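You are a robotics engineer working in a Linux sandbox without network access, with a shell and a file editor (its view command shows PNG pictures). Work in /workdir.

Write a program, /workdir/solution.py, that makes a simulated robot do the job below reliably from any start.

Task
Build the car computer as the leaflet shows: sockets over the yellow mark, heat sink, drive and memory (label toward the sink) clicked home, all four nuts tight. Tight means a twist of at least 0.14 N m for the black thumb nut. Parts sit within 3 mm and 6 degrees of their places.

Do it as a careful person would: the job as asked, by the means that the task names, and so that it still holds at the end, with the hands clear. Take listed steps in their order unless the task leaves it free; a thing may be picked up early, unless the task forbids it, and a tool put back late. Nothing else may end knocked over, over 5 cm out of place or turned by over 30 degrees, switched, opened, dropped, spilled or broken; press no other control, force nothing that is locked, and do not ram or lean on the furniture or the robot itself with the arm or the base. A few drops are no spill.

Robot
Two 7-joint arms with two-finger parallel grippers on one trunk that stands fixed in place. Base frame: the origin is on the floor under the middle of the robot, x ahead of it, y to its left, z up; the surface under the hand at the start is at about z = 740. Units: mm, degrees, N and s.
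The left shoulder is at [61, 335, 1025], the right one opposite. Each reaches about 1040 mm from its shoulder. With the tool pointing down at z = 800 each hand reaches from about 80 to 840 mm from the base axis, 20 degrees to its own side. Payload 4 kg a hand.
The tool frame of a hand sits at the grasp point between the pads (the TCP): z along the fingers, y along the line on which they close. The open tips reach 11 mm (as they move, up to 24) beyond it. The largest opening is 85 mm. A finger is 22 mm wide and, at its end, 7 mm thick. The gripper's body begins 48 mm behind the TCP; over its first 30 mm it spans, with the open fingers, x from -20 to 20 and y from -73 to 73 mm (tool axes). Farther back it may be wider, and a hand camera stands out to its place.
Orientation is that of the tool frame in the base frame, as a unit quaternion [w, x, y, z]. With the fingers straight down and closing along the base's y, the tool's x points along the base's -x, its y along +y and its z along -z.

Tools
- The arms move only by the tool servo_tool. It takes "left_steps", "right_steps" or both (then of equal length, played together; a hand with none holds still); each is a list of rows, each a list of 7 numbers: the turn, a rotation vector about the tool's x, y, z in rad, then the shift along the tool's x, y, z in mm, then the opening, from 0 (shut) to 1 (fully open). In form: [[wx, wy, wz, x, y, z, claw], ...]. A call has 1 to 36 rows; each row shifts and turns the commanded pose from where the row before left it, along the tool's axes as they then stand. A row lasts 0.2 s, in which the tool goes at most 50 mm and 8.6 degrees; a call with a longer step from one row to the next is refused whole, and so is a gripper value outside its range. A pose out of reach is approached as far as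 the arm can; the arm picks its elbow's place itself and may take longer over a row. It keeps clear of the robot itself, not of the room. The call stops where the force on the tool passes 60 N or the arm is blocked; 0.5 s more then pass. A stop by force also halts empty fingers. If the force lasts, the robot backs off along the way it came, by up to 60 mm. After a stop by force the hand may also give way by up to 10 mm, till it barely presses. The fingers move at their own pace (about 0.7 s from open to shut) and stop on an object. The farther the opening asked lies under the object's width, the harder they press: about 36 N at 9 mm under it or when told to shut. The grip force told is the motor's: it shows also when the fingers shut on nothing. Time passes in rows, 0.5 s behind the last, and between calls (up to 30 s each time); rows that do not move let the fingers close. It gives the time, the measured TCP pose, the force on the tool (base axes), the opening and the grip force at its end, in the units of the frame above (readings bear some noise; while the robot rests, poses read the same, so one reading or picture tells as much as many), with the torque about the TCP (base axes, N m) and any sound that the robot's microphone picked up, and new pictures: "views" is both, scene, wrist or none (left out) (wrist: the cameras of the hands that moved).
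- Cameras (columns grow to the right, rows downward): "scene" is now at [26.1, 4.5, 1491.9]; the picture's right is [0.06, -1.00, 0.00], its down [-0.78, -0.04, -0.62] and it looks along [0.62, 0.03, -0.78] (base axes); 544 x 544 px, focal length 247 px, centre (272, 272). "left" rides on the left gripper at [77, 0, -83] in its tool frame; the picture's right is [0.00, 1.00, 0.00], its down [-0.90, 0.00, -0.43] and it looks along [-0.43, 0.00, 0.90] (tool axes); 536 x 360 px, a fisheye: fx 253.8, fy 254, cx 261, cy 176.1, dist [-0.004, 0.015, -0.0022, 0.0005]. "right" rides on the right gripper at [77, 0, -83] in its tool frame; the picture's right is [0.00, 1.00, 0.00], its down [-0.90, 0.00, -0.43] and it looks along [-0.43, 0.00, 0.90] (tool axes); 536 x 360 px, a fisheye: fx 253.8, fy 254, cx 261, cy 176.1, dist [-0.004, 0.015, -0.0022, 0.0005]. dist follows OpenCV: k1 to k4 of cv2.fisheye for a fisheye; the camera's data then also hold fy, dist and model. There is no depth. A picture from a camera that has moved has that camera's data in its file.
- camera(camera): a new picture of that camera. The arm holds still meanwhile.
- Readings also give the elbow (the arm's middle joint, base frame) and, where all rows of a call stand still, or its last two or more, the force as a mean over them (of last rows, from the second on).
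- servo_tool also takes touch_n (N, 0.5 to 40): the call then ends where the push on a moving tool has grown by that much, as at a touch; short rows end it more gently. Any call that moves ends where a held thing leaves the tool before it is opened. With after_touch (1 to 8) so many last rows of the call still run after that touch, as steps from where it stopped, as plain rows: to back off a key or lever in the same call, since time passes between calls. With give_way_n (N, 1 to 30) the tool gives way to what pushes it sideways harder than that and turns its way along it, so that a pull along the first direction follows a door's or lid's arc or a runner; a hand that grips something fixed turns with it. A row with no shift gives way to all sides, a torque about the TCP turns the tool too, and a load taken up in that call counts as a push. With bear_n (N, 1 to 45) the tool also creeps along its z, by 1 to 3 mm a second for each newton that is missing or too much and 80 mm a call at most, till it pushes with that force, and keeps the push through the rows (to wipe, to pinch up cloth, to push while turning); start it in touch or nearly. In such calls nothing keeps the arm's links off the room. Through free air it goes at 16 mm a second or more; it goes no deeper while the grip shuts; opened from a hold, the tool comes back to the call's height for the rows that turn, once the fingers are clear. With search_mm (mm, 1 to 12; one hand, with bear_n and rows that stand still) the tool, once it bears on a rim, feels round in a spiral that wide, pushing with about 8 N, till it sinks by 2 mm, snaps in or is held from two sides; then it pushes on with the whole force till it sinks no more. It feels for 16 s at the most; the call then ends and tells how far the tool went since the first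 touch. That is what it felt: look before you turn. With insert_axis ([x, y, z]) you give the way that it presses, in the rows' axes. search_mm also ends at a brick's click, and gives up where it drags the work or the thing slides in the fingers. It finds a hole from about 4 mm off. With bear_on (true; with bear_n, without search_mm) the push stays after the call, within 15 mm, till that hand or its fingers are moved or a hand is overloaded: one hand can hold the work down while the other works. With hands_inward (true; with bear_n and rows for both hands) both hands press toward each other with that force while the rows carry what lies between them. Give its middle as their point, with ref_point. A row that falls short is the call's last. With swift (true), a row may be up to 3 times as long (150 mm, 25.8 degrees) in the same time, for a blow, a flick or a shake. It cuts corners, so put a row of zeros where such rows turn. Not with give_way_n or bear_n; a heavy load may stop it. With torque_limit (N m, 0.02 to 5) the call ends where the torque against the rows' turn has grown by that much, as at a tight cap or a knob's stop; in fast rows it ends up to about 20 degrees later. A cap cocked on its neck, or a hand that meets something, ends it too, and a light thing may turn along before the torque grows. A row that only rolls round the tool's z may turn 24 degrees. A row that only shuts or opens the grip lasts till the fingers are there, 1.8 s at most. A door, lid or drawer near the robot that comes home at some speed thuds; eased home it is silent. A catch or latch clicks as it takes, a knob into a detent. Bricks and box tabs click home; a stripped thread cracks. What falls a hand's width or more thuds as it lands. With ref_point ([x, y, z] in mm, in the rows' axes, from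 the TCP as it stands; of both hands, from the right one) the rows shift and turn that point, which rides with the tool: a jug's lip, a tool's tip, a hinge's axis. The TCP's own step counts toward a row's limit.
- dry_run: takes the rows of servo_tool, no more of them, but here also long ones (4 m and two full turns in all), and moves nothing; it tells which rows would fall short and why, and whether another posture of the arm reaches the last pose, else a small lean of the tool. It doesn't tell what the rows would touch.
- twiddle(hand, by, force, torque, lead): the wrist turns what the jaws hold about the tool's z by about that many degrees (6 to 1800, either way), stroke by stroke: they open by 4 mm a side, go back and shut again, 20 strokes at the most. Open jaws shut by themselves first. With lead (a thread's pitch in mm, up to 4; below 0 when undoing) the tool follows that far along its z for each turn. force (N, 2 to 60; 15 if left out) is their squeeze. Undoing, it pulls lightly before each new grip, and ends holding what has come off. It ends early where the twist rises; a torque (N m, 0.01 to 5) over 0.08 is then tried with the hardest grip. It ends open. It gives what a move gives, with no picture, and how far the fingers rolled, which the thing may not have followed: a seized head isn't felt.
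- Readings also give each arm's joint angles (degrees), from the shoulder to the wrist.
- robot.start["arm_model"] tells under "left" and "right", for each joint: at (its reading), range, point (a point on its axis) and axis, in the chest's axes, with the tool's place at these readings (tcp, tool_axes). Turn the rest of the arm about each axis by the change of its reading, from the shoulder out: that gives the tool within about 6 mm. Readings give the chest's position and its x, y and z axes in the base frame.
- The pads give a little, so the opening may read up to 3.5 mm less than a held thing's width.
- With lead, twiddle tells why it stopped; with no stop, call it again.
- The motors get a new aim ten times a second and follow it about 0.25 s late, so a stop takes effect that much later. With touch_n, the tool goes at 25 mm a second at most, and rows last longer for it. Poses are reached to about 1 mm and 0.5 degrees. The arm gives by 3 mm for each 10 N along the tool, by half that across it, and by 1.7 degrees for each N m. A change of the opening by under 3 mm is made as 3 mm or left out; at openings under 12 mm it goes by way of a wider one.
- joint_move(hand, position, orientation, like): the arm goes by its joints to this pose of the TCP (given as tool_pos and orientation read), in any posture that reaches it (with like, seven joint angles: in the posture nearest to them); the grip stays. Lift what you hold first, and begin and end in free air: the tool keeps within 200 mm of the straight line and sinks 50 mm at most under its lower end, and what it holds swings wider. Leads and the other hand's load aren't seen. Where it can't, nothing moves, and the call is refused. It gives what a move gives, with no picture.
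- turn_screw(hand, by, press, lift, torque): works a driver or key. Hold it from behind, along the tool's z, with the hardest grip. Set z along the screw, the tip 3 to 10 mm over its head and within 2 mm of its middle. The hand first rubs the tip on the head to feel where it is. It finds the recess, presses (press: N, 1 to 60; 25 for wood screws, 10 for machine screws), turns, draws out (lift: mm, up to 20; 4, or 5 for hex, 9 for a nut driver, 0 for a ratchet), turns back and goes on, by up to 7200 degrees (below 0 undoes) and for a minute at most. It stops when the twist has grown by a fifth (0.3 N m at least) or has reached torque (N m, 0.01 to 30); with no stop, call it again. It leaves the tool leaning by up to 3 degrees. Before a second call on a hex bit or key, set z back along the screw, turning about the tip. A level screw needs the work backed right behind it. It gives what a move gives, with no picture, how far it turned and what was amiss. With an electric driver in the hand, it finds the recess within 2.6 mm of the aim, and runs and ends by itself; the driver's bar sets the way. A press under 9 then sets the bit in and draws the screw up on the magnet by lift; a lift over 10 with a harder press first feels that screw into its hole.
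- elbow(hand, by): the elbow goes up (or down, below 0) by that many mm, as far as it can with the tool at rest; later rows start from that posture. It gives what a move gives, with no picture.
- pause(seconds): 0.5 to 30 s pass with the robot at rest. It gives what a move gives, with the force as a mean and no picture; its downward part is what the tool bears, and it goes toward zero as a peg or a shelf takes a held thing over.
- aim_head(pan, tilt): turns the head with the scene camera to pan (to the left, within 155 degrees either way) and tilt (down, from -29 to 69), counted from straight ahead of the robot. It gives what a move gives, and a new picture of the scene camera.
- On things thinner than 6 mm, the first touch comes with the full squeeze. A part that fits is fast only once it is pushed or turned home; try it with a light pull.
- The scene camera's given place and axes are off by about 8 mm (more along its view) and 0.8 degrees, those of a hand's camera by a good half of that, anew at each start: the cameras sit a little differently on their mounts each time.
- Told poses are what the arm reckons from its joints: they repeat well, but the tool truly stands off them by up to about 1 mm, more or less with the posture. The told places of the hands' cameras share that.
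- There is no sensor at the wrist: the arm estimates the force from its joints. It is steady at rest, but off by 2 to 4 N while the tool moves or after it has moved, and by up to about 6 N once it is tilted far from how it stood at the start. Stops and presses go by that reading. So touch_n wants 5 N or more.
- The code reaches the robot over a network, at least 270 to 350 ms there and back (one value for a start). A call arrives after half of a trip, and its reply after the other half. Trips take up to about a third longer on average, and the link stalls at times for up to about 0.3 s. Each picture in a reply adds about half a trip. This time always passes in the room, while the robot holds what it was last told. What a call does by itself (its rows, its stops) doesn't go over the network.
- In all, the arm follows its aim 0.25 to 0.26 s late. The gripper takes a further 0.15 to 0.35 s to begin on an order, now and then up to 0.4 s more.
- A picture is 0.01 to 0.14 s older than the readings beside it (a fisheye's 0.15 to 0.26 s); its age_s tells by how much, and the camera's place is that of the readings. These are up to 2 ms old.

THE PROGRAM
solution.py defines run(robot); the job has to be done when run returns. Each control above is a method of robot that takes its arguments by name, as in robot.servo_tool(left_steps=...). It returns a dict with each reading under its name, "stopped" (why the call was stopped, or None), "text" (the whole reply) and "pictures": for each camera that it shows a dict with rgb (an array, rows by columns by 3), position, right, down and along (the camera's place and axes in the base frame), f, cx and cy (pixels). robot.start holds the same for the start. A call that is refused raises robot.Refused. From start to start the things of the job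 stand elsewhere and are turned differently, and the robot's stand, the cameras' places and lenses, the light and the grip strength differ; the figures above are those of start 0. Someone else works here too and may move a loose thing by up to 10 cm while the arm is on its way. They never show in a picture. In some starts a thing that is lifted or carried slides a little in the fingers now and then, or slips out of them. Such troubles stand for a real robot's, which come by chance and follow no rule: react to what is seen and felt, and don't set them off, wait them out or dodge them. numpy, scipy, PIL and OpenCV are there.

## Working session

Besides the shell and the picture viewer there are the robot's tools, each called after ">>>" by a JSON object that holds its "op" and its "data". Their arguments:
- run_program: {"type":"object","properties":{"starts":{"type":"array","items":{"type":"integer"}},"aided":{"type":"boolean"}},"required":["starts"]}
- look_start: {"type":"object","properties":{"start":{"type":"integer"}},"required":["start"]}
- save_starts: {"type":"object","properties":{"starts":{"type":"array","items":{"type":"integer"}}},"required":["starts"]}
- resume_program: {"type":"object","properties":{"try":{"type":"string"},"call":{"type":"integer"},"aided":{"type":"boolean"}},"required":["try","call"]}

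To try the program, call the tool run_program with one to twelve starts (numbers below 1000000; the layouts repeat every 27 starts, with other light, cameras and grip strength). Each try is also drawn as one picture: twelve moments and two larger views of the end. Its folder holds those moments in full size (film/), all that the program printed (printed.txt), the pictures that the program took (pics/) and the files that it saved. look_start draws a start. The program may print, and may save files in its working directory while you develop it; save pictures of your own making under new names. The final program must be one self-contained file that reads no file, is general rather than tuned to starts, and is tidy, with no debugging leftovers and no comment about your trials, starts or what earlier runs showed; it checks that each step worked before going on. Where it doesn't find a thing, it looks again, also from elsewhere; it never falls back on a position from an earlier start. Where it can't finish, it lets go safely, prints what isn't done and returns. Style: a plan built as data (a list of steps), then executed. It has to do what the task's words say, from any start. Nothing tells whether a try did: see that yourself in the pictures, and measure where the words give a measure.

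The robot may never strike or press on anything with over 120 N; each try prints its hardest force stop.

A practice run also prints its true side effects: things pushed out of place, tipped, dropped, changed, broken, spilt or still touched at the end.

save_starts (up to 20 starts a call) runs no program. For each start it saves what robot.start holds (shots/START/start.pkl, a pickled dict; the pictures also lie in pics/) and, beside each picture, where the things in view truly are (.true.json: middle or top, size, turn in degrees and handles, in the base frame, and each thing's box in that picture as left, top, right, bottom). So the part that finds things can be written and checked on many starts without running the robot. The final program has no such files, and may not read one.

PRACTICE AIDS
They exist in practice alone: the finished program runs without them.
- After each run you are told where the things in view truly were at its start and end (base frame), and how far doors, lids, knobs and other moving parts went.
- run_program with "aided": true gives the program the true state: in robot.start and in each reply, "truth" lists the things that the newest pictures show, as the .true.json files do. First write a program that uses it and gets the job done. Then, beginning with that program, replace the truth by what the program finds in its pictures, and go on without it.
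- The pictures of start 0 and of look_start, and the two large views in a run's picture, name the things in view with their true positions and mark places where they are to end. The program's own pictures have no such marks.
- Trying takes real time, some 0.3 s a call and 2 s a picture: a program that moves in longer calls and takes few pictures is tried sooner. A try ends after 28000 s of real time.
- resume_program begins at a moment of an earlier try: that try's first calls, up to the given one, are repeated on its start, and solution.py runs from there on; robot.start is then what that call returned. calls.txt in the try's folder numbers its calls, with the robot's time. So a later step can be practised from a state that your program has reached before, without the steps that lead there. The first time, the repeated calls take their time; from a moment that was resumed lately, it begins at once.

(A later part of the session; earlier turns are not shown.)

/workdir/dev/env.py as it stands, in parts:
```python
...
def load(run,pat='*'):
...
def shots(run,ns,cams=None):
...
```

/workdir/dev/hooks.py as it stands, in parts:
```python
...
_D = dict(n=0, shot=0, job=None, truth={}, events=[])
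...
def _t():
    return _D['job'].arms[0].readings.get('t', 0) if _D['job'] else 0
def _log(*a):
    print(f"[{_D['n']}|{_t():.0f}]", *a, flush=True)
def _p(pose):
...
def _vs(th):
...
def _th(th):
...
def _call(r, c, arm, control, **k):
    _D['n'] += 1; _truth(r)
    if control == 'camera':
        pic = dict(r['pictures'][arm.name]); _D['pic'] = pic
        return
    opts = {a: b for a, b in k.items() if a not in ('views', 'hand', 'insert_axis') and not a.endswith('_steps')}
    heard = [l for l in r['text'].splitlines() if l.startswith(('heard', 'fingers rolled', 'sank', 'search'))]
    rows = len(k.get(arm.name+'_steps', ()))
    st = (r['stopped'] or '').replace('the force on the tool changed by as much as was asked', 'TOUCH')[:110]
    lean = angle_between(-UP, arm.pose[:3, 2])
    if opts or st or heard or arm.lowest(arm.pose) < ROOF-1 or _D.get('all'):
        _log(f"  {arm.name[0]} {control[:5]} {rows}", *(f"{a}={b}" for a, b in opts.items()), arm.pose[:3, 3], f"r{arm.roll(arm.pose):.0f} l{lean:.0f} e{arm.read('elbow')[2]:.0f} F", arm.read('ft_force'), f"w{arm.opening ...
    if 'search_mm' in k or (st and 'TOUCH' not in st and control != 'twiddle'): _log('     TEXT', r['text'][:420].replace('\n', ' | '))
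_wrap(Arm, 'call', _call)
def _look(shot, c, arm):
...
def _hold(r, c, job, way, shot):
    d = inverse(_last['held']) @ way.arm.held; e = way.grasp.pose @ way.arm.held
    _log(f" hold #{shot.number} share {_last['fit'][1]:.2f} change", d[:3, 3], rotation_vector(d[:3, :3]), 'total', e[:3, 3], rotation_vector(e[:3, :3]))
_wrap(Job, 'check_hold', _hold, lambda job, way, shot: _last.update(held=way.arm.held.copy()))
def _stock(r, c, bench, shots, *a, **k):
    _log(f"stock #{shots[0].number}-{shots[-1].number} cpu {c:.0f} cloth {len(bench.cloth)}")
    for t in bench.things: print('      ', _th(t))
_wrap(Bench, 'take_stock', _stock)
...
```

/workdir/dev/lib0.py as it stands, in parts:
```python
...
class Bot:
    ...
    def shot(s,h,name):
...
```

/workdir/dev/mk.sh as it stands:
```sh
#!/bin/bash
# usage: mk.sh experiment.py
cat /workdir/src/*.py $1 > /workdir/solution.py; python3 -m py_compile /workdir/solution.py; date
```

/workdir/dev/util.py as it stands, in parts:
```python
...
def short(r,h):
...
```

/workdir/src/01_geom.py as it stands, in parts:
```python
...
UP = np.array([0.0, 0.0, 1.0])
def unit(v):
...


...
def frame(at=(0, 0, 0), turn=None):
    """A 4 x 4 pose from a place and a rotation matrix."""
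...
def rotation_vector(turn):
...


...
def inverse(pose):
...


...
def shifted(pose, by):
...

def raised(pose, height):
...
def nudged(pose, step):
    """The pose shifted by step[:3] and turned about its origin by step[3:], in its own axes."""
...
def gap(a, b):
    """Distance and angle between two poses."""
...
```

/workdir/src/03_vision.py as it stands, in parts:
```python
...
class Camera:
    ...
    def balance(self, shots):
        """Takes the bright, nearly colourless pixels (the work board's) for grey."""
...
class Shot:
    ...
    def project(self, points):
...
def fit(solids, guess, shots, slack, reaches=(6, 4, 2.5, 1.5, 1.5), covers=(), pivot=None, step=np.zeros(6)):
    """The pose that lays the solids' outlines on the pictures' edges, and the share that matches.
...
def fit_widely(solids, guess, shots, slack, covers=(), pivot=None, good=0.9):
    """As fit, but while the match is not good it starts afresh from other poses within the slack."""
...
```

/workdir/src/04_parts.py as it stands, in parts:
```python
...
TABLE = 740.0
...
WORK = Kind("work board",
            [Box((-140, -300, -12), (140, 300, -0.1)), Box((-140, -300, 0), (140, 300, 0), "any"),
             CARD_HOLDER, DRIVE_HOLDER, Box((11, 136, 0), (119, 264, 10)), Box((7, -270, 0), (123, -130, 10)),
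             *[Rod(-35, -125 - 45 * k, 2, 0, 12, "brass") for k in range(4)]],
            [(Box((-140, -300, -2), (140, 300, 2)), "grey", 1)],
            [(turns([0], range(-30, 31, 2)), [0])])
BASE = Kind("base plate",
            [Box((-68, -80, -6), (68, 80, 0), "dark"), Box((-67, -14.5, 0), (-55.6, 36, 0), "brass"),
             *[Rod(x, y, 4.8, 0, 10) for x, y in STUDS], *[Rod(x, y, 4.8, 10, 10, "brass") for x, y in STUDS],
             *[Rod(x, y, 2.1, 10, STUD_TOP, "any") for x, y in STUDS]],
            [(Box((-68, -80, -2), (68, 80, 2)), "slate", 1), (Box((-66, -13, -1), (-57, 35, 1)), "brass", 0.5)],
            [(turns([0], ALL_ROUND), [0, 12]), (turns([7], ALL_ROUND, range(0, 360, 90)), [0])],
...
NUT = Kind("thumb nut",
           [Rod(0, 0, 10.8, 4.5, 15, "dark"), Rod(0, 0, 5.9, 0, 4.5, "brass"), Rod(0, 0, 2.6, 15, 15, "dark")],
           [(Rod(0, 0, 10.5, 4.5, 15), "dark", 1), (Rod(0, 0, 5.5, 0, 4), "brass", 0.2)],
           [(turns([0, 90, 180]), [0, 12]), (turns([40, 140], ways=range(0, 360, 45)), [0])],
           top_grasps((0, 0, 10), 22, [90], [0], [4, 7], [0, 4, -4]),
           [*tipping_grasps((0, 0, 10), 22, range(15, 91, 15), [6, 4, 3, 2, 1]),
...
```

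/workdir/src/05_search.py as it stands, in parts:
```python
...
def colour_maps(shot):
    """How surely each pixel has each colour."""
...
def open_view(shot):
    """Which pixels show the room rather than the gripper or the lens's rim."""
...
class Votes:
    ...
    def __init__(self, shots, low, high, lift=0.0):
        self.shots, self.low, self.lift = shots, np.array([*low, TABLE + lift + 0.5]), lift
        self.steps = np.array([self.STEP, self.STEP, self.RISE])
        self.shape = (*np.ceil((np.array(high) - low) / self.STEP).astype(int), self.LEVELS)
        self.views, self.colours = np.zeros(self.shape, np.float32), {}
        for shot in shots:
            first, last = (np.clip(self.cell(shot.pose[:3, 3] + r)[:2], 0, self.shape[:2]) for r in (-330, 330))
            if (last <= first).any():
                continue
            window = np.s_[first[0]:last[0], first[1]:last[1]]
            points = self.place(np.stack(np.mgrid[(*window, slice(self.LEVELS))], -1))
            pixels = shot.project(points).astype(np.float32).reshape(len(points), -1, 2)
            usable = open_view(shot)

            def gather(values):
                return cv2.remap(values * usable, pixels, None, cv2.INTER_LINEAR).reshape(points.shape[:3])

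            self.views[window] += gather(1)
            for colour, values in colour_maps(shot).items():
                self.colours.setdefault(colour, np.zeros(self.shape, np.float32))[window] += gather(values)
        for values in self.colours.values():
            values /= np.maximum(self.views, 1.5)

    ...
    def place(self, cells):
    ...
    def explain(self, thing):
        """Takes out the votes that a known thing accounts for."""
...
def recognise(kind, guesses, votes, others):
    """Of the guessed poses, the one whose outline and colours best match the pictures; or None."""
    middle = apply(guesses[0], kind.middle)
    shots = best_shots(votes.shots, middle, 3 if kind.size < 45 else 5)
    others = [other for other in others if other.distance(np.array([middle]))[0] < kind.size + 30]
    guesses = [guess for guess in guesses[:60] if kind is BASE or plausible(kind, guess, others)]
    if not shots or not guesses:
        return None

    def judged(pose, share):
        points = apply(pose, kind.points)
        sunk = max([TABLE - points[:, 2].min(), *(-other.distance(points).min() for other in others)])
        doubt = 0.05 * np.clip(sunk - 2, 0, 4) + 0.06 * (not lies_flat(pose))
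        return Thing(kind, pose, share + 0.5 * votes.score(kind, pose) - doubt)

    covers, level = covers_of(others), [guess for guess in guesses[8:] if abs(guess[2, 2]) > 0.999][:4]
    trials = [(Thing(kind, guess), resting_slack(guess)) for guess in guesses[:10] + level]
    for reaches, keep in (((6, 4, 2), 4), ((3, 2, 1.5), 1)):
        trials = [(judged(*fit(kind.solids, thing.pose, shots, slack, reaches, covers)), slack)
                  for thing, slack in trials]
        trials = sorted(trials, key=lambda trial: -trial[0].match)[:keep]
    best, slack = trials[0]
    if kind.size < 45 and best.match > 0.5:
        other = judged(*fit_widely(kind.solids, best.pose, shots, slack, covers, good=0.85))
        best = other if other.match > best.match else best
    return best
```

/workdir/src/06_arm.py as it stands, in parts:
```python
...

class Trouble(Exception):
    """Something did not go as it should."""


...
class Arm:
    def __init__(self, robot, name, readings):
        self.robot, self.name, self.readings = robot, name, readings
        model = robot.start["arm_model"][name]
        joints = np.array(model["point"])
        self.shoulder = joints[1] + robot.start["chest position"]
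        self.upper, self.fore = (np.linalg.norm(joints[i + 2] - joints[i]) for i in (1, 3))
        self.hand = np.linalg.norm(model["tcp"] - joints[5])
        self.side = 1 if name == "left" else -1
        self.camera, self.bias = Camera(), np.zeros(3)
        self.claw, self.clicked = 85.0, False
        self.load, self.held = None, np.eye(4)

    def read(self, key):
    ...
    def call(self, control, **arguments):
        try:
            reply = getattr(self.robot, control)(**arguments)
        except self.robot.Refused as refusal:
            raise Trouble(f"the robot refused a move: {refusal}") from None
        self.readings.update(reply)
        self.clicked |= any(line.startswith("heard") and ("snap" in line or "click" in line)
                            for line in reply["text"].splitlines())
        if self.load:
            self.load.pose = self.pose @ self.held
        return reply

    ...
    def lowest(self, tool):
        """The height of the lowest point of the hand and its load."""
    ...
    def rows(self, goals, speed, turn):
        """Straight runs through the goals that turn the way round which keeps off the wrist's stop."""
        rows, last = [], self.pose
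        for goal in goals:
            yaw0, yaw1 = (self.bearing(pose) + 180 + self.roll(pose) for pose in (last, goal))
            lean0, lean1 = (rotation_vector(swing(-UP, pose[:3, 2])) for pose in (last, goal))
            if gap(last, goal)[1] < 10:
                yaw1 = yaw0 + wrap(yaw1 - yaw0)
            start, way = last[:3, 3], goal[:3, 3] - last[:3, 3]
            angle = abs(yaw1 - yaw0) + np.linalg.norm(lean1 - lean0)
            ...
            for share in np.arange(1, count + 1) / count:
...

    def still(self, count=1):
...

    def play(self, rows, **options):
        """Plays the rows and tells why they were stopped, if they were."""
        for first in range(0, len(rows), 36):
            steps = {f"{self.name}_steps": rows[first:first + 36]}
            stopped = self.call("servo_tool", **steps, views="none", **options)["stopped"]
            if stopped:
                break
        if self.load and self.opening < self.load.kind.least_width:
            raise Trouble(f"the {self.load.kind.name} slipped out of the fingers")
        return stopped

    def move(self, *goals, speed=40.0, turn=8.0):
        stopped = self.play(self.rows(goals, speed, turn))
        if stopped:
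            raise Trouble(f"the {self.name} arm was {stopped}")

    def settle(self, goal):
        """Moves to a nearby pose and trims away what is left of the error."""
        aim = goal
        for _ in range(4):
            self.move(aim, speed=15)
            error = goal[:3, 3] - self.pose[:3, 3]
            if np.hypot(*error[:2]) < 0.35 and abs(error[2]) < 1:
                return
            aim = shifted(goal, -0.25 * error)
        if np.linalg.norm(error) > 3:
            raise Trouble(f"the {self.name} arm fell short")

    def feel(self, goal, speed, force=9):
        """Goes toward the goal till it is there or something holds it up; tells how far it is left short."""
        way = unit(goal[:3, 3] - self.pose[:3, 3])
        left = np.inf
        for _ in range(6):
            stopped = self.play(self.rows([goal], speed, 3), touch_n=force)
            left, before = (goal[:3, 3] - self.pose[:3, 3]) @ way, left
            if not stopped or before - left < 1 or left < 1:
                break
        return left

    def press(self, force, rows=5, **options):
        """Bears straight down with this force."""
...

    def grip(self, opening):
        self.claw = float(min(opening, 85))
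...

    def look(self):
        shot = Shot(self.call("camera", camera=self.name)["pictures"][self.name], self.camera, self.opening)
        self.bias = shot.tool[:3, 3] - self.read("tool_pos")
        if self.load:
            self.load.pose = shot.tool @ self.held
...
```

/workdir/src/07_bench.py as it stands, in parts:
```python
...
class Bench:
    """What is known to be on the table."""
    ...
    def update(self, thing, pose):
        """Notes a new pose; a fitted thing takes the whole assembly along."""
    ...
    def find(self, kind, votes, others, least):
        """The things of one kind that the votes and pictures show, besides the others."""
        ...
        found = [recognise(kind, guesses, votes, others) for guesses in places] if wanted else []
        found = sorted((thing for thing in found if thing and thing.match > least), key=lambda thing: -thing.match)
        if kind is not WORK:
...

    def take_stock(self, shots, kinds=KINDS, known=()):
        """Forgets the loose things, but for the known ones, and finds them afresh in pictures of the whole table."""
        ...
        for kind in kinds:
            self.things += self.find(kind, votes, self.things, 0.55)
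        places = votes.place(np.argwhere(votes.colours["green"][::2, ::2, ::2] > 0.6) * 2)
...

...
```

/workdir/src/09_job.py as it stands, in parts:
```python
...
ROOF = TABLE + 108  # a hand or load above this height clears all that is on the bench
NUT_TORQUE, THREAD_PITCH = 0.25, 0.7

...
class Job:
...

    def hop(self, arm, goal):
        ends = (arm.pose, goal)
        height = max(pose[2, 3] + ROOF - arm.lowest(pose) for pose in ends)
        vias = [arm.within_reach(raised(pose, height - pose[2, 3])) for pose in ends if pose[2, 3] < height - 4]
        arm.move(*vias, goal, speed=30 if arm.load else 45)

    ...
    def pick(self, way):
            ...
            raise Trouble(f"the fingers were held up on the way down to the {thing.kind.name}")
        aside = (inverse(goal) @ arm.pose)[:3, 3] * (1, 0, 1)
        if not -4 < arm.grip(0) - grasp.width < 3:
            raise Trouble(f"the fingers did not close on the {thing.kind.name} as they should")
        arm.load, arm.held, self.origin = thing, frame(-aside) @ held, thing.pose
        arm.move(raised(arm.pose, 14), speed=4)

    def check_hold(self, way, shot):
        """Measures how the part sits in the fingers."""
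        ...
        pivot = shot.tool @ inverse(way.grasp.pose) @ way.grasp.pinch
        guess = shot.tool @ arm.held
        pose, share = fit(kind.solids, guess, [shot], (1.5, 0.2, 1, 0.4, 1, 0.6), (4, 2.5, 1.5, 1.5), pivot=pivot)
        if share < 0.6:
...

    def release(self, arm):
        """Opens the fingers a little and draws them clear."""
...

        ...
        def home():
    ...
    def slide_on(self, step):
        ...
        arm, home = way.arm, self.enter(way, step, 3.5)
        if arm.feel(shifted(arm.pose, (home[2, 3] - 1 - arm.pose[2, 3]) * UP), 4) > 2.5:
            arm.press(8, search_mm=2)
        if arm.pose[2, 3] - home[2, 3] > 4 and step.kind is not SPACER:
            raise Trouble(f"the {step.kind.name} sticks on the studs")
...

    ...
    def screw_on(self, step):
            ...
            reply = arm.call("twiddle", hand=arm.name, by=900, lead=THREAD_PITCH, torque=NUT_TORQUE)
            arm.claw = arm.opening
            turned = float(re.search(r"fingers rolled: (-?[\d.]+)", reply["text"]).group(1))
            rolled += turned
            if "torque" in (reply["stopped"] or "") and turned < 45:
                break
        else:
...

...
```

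View /tmp/a.png

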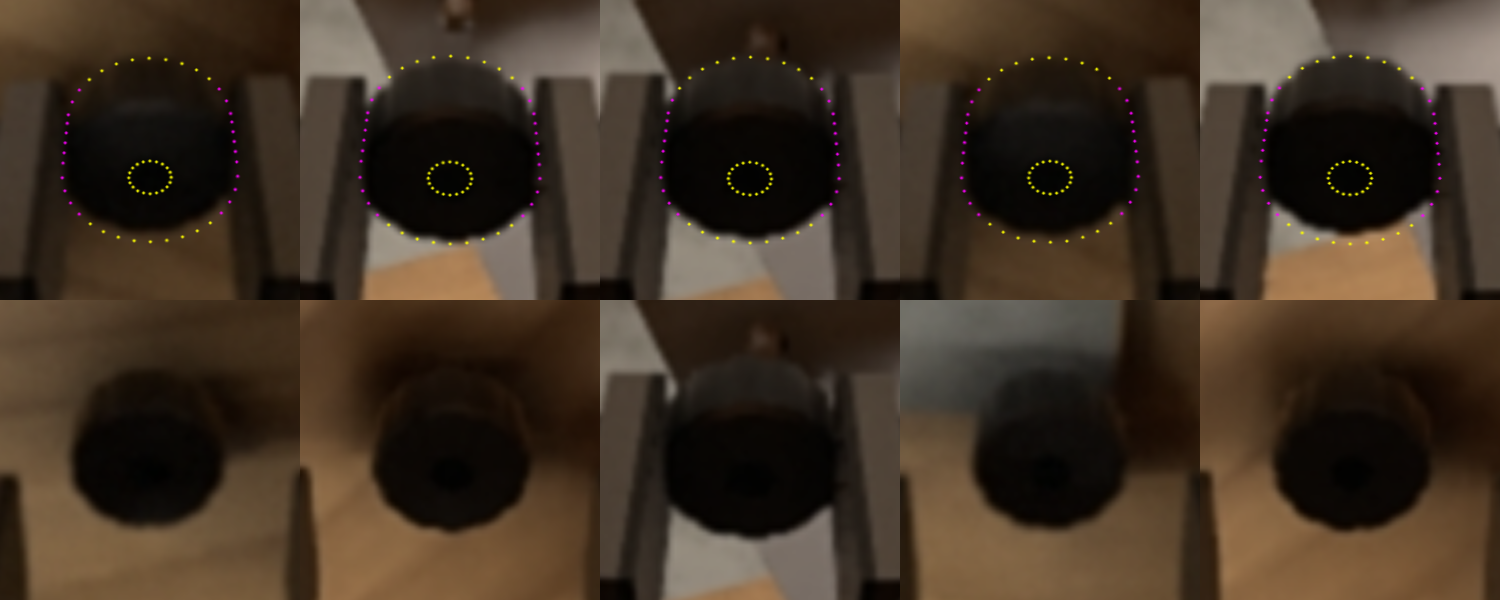

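```bash
cd /workdir; cat > dev/sub.py <<'E'
def sub(f,a,b):
    import glob
    p=glob.glob('/workdir/src/'+f+'*')[0] if not f.startswith('/') else f
    s=open(p).read(); assert s.count(a)==1,(f,s.count(a),a); open(p,'w').write(s.replace(a,b))
def between(f,a,b,new):
    import glob
    p=glob.glob('/workdir/src/'+f+'*')[0]; s=open(p).read(); i=s.index(a); j=s.index(b,i+1) if b else len(s); open(p,'w').write(s[:i]+new+s[j:])
E
python3 - <<'E'
exec(open('/workdir/dev/sub.py').read())
# ---- arm: track the commanded pose
sub('06','''        self.load, self.held = None, np.eye(4)
''','''        self.load, self.held, self.gripped = None, np.eye(4), np.eye(4)
        self.aim = self.pose  # the pose last commanded, from which the next rows count
''')
sub('06','''        self.readings.update(reply)
''','''        self.readings.update(reply)
        if control != "camera" and ("now the measured one" in (reply["stopped"] or "") or control != "servo_tool"):
            self.aim = self.pose
''')
sub('06','rows, last = [], self.pose','rows, last = [], self.aim')
between('06','    def play(','    def grip(','''    def play(self, rows, **options):
        """Plays the rows and tells why they were stopped, if they were."""
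        for first in range(0, len(rows), 36):
            part = rows[first:first + 36]
            for row in part:
                self.aim = nudged(self.aim, np.r_[row[3:6], np.degrees(row[:3])])
            stopped = self.call("servo_tool", **{f"{self.name}_steps": part}, views="none", **options)["stopped"]
            if stopped:
                break
        if self.load and self.opening < self.load.kind.least_width:
            raise Trouble(f"the {self.load.kind.name} slipped out of the fingers")
        return stopped

    def move(self, *goals, speed=40.0, turn=8.0):
        """Moves through free air; where the tool ends up corrects what is known of its aim."""
        stopped = self.play(self.rows(goals, speed, turn))
        distance, angle = gap(self.aim, self.pose)
        offset = inverse(self.aim) @ self.pose
        share = 1.0 if stopped or distance > 1.8 or angle > 1.2 else 0.3
        self.aim = nudged(self.aim, share * np.r_[offset[:3, 3], rotation_vector(offset[:3, :3])])
        if stopped:
            raise Trouble(f"the {self.name} arm was {stopped}")

    def settle(self, goal):
        """Moves to a nearby pose, and again if it is missed."""
        for _ in range(3):
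            self.move(goal, speed=15)
            if gap(goal, self.pose)[0] < 0.9:
                return
        if gap(goal, self.pose)[0] > 3:
            raise Trouble(f"the {self.name} arm fell short")

    def feel(self, goal, speed, force=9):
        """Goes toward the goal till it is there or something holds it up; tells how far it is left short."""
        way = unit(goal[:3, 3] - self.aim[:3, 3])
        left = np.inf
        for _ in range(6):
            stopped = self.play(self.rows([goal], speed, 3), touch_n=force)
            left, before = (goal[:3, 3] - self.pose[:3, 3]) @ way, left
            if stopped:
                self.aim = shifted(goal, -left * way)
            if not stopped or before - left < 1 or left < 1:
                break
        return left

    def press(self, force, **options):
        """Bears straight down with this force, which leaves the aim below the tool by what the arm gives."""
        self.play(self.still(5), bear_n=force, insert_axis=(-self.pose[2, :3]).tolist(), **options)
        over = self.pose if options else self.aim
        self.aim = raised(over, self.pose[2, 3] - over[2, 3] - max(self.read("ft_force")[2], 0) / STIFFNESS)

''')
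sub('06','''        self.bias = shot.tool[:3, 3] - self.read("tool_pos")
''','''        drift = shot.tool[:3, 3] - self.pose[:3, 3]
        self.bias, self.aim = self.bias + drift, shifted(self.aim, drift)
''')
sub('06','''class Trouble(''','''STIFFNESS = 1.5  # N/mm


class Trouble(''')
# ---- finder
between('05','            points = self.place(np.stack(np.mgrid[(*window','        for values in self.colours.values():\n            values /=','''            ground = self.place(np.stack(np.mgrid[(*window, slice(1))], -1))[:, :, 0]
            pixels = np.stack([shot.project(ground + level * self.RISE * UP).astype(np.float32)
                               for level in range(self.LEVELS)], 2).reshape(len(ground), -1, 2)
            usable = open_view(shot)

            def gather(values):
                return cv2.remap(values * usable, pixels, None, cv2.INTER_LINEAR).reshape(*ground.shape[:2], -1)

            self.views[window] += gather(1)
            for colour, values in colour_maps(shot).items():
                self.colours.setdefault(colour, np.zeros(self.shape, np.float32))[window] += gather(values)
''')
sub('05','''    for reaches, keep in (((6, 4, 2), 4), ((3, 2, 1.5), 1)):''','''    for reaches, keep in (((6, 4, 2) if kind.size < 100 else (14, 10, 6, 4, 2), 4), ((3, 2, 1.5), 1)):''')
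between('07','        found = sorted((thing for thing in found','    def take_stock','''        kept = []
        for thing in sorted(filter(None, found), key=lambda thing: -thing.match):
            if thing.match > least and all(math.dist(thing.middle, other.middle) > 9 for other in kept):
                kept.append(thing)
        for thing in kept[:wanted * (kind is not WORK)]:
            votes.explain(thing)
        return kept[:wanted]

''')
sub('07','self.things += self.find(kind, votes, self.things, 0.55)','self.things += self.find(kind, votes, self.things, 0.35 if kind is WORK else 0.55)')
# ---- job
sub('09','''        aside = (inverse(goal) @ arm.pose)[:3, 3] * (1, 0, 1)
        if not -4 < arm.grip(0) - grasp.width < 3:
            raise Trouble(f"the fingers did not close on the {thing.kind.name} as they should")
        arm.load, arm.held, self.origin = thing, frame(-aside) @ held, thing.pose
        arm.move(raised(arm.pose, 14), speed=4)
''','''        if not -4 < arm.grip(0) - grasp.width < 3:
            raise Trouble(f"the fingers did not close on the {thing.kind.name} as they should")
        arm.held = arm.gripped = frame(-(inverse(goal) @ arm.pose)[:3, 3] * (1, 0, 1)) @ held
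        arm.load, self.origin = thing, thing.pose
        arm.move(raised(arm.aim, 14), speed=4)
''')
between('09','        guess = shot.tool @ arm.held\n','    def release(','''        guess = shot.tool @ arm.gripped
        pose, share = fit(kind.solids, guess, [shot], (1, 0.2, 0.7, 0.4, 1, 0.6), (4, 2.5, 1.5, 1.5), pivot=pivot)
        if share < 0.6:
            slid, better = fit_widely(kind.solids, guess, [shot], (4, 0.3, 4, 0.7, 8, 1), pivot=pivot, good=0.75)
            if better > max(share + 0.2, 0.5):
                pose, share, arm.gripped = slid, better, inverse(shot.tool) @ slid
        if share > 0.35:
            arm.held, arm.load.pose = inverse(shot.tool) @ pose, pose

''')
sub('09','''        if arm.feel(shifted(arm.pose, (home[2, 3] - 1 - arm.pose[2, 3]) * UP), 4) > 2.5:
            arm.press(8, search_mm=2)
''','''        arm.feel(raised(arm.aim, home[2, 3] - 0.5 - arm.aim[2, 3]), 4)
        for search in ({}, {"search_mm": 2}):
            if arm.pose[2, 3] - home[2, 3] > 4:
                arm.press(8, **search)
''')
sub('09','''            arm.claw = arm.opening
''','''            arm.claw = arm.opening
            if arm.opening < NUT.least_width:
                way.thing.pose = raised(way.thing.pose, TABLE - stud[2])
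                raise Trouble("the nut came off its stud")
''')
sub('09','''    def hop(self, arm, goal):
''','''    def hop(self, arm, goal):
        if arm.read("elbow")[2] < ELBOW_LOW and arm.lowest(arm.pose) > ROOF - 5:
            arm.call("elbow", hand=arm.name, by=200)
''')
sub('09','NUT_TORQUE, THREAD','ELBOW_LOW = 1080\nNUT_TORQUE, THREAD')
sub('/workdir/dev/hooks.py',"""'total', e[:3, 3], rotation_vector(e[:3, :3]))""","""'total', e[:3, 3], rotation_vector(e[:3, :3]), _vs(way.thing))""")
sub('/workdir/dev/hooks.py',"""if opts or st or heard or arm.lowest""","""if opts or st or heard or arm.load or arm.read('elbow')[2] < 1150 or arm.lowest""")
sub('/workdir/dev/hooks.py',"""_log('     TEXT', r['text'][:420].replace('\\n', ' | '))""","""_log('     TEXT', arm.read('joint angles'), [l for l in r['text'].splitlines() if not l.startswith(('left_', 'right_', 'chest', 'head', 't:', 'stopped'))])""")
E
python3 - <<'E'
exec(open('/workdir/dev/env.py').read())
import resource
for r in ('012_start7','012_start1','012_start3'):
    S=shots(r,range(12))
    for h in (S[:6],S[6:]): h[0].camera.balance(h)
    B=Bench(); t=time.time(); B.take_stock(S,(WORK,BASE)); print([(t.kind.name,t.pose[:3,3].round(),round(t.match,2)) for t in B.things],time.time()-t,resource.getrusage(0).ru_maxrss//1024)
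B.take_stock(S); print(resource.getrusage(0).ru_maxrss//1024)
E
```

```text
[('work board', array([608.,  22., 750.]), np.float64(0.63)), ('base plate', array([593.,  24., 757.]), np.float64(0.77))] 6.483607053756714 221
[('work board', array([725., -62., 751.]), np.float64(1.05)), ('base plate', array([676., -70., 757.]), np.float64(1.23))] 6.18818473815918 230
[('work board', array([606.,  25., 748.]), np.float64(0.71)), ('base plate', array([586.,  22., 755.]), np.float64(1.2))] 6.137160539627075 230
230
```

```bash
cd /workdir; python3 - <<'E'
exec(open('/workdir/dev/sub.py').read())
H='/workdir/dev/hooks.py'
sub(H,'''def _log(*a):
    print(f"[{_D['n']}|{_t():.0f}]", *a, flush=True)''','''import builtins
_file = open('log.txt', 'w')
def _log(*a):
    builtins.print(f"[{_D['n']}|{_t():.0f}]", *a, flush=True, file=_file)
def print(*a):
    _log('!!', *a); builtins.print(*[str(x)[-300:] for x in a])''')
sub(H,"for t in bench.things: print('      ', _th(t))","for t in bench.things: _log('      ', _th(t))")
E
cat > dev/sum.sh <<'E'
#!/bin/bash
# summary of a run's logs
for d in /workdir/runs/$1*; do echo "## $(basename $d)"; grep -E '!!|FAILED|END|find_again| False |elbow|left the tool|blocked|force on' $d/log.txt | cut -c1-${2:-170}; done
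E
chmod +x dev/sum.sh; dev/mk.sh dev/hooks.py; cd /tmp && python3 -c "
import sys; sys.path.insert(0,'/workdir'); import solution"
```

```text
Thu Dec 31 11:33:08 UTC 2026
```

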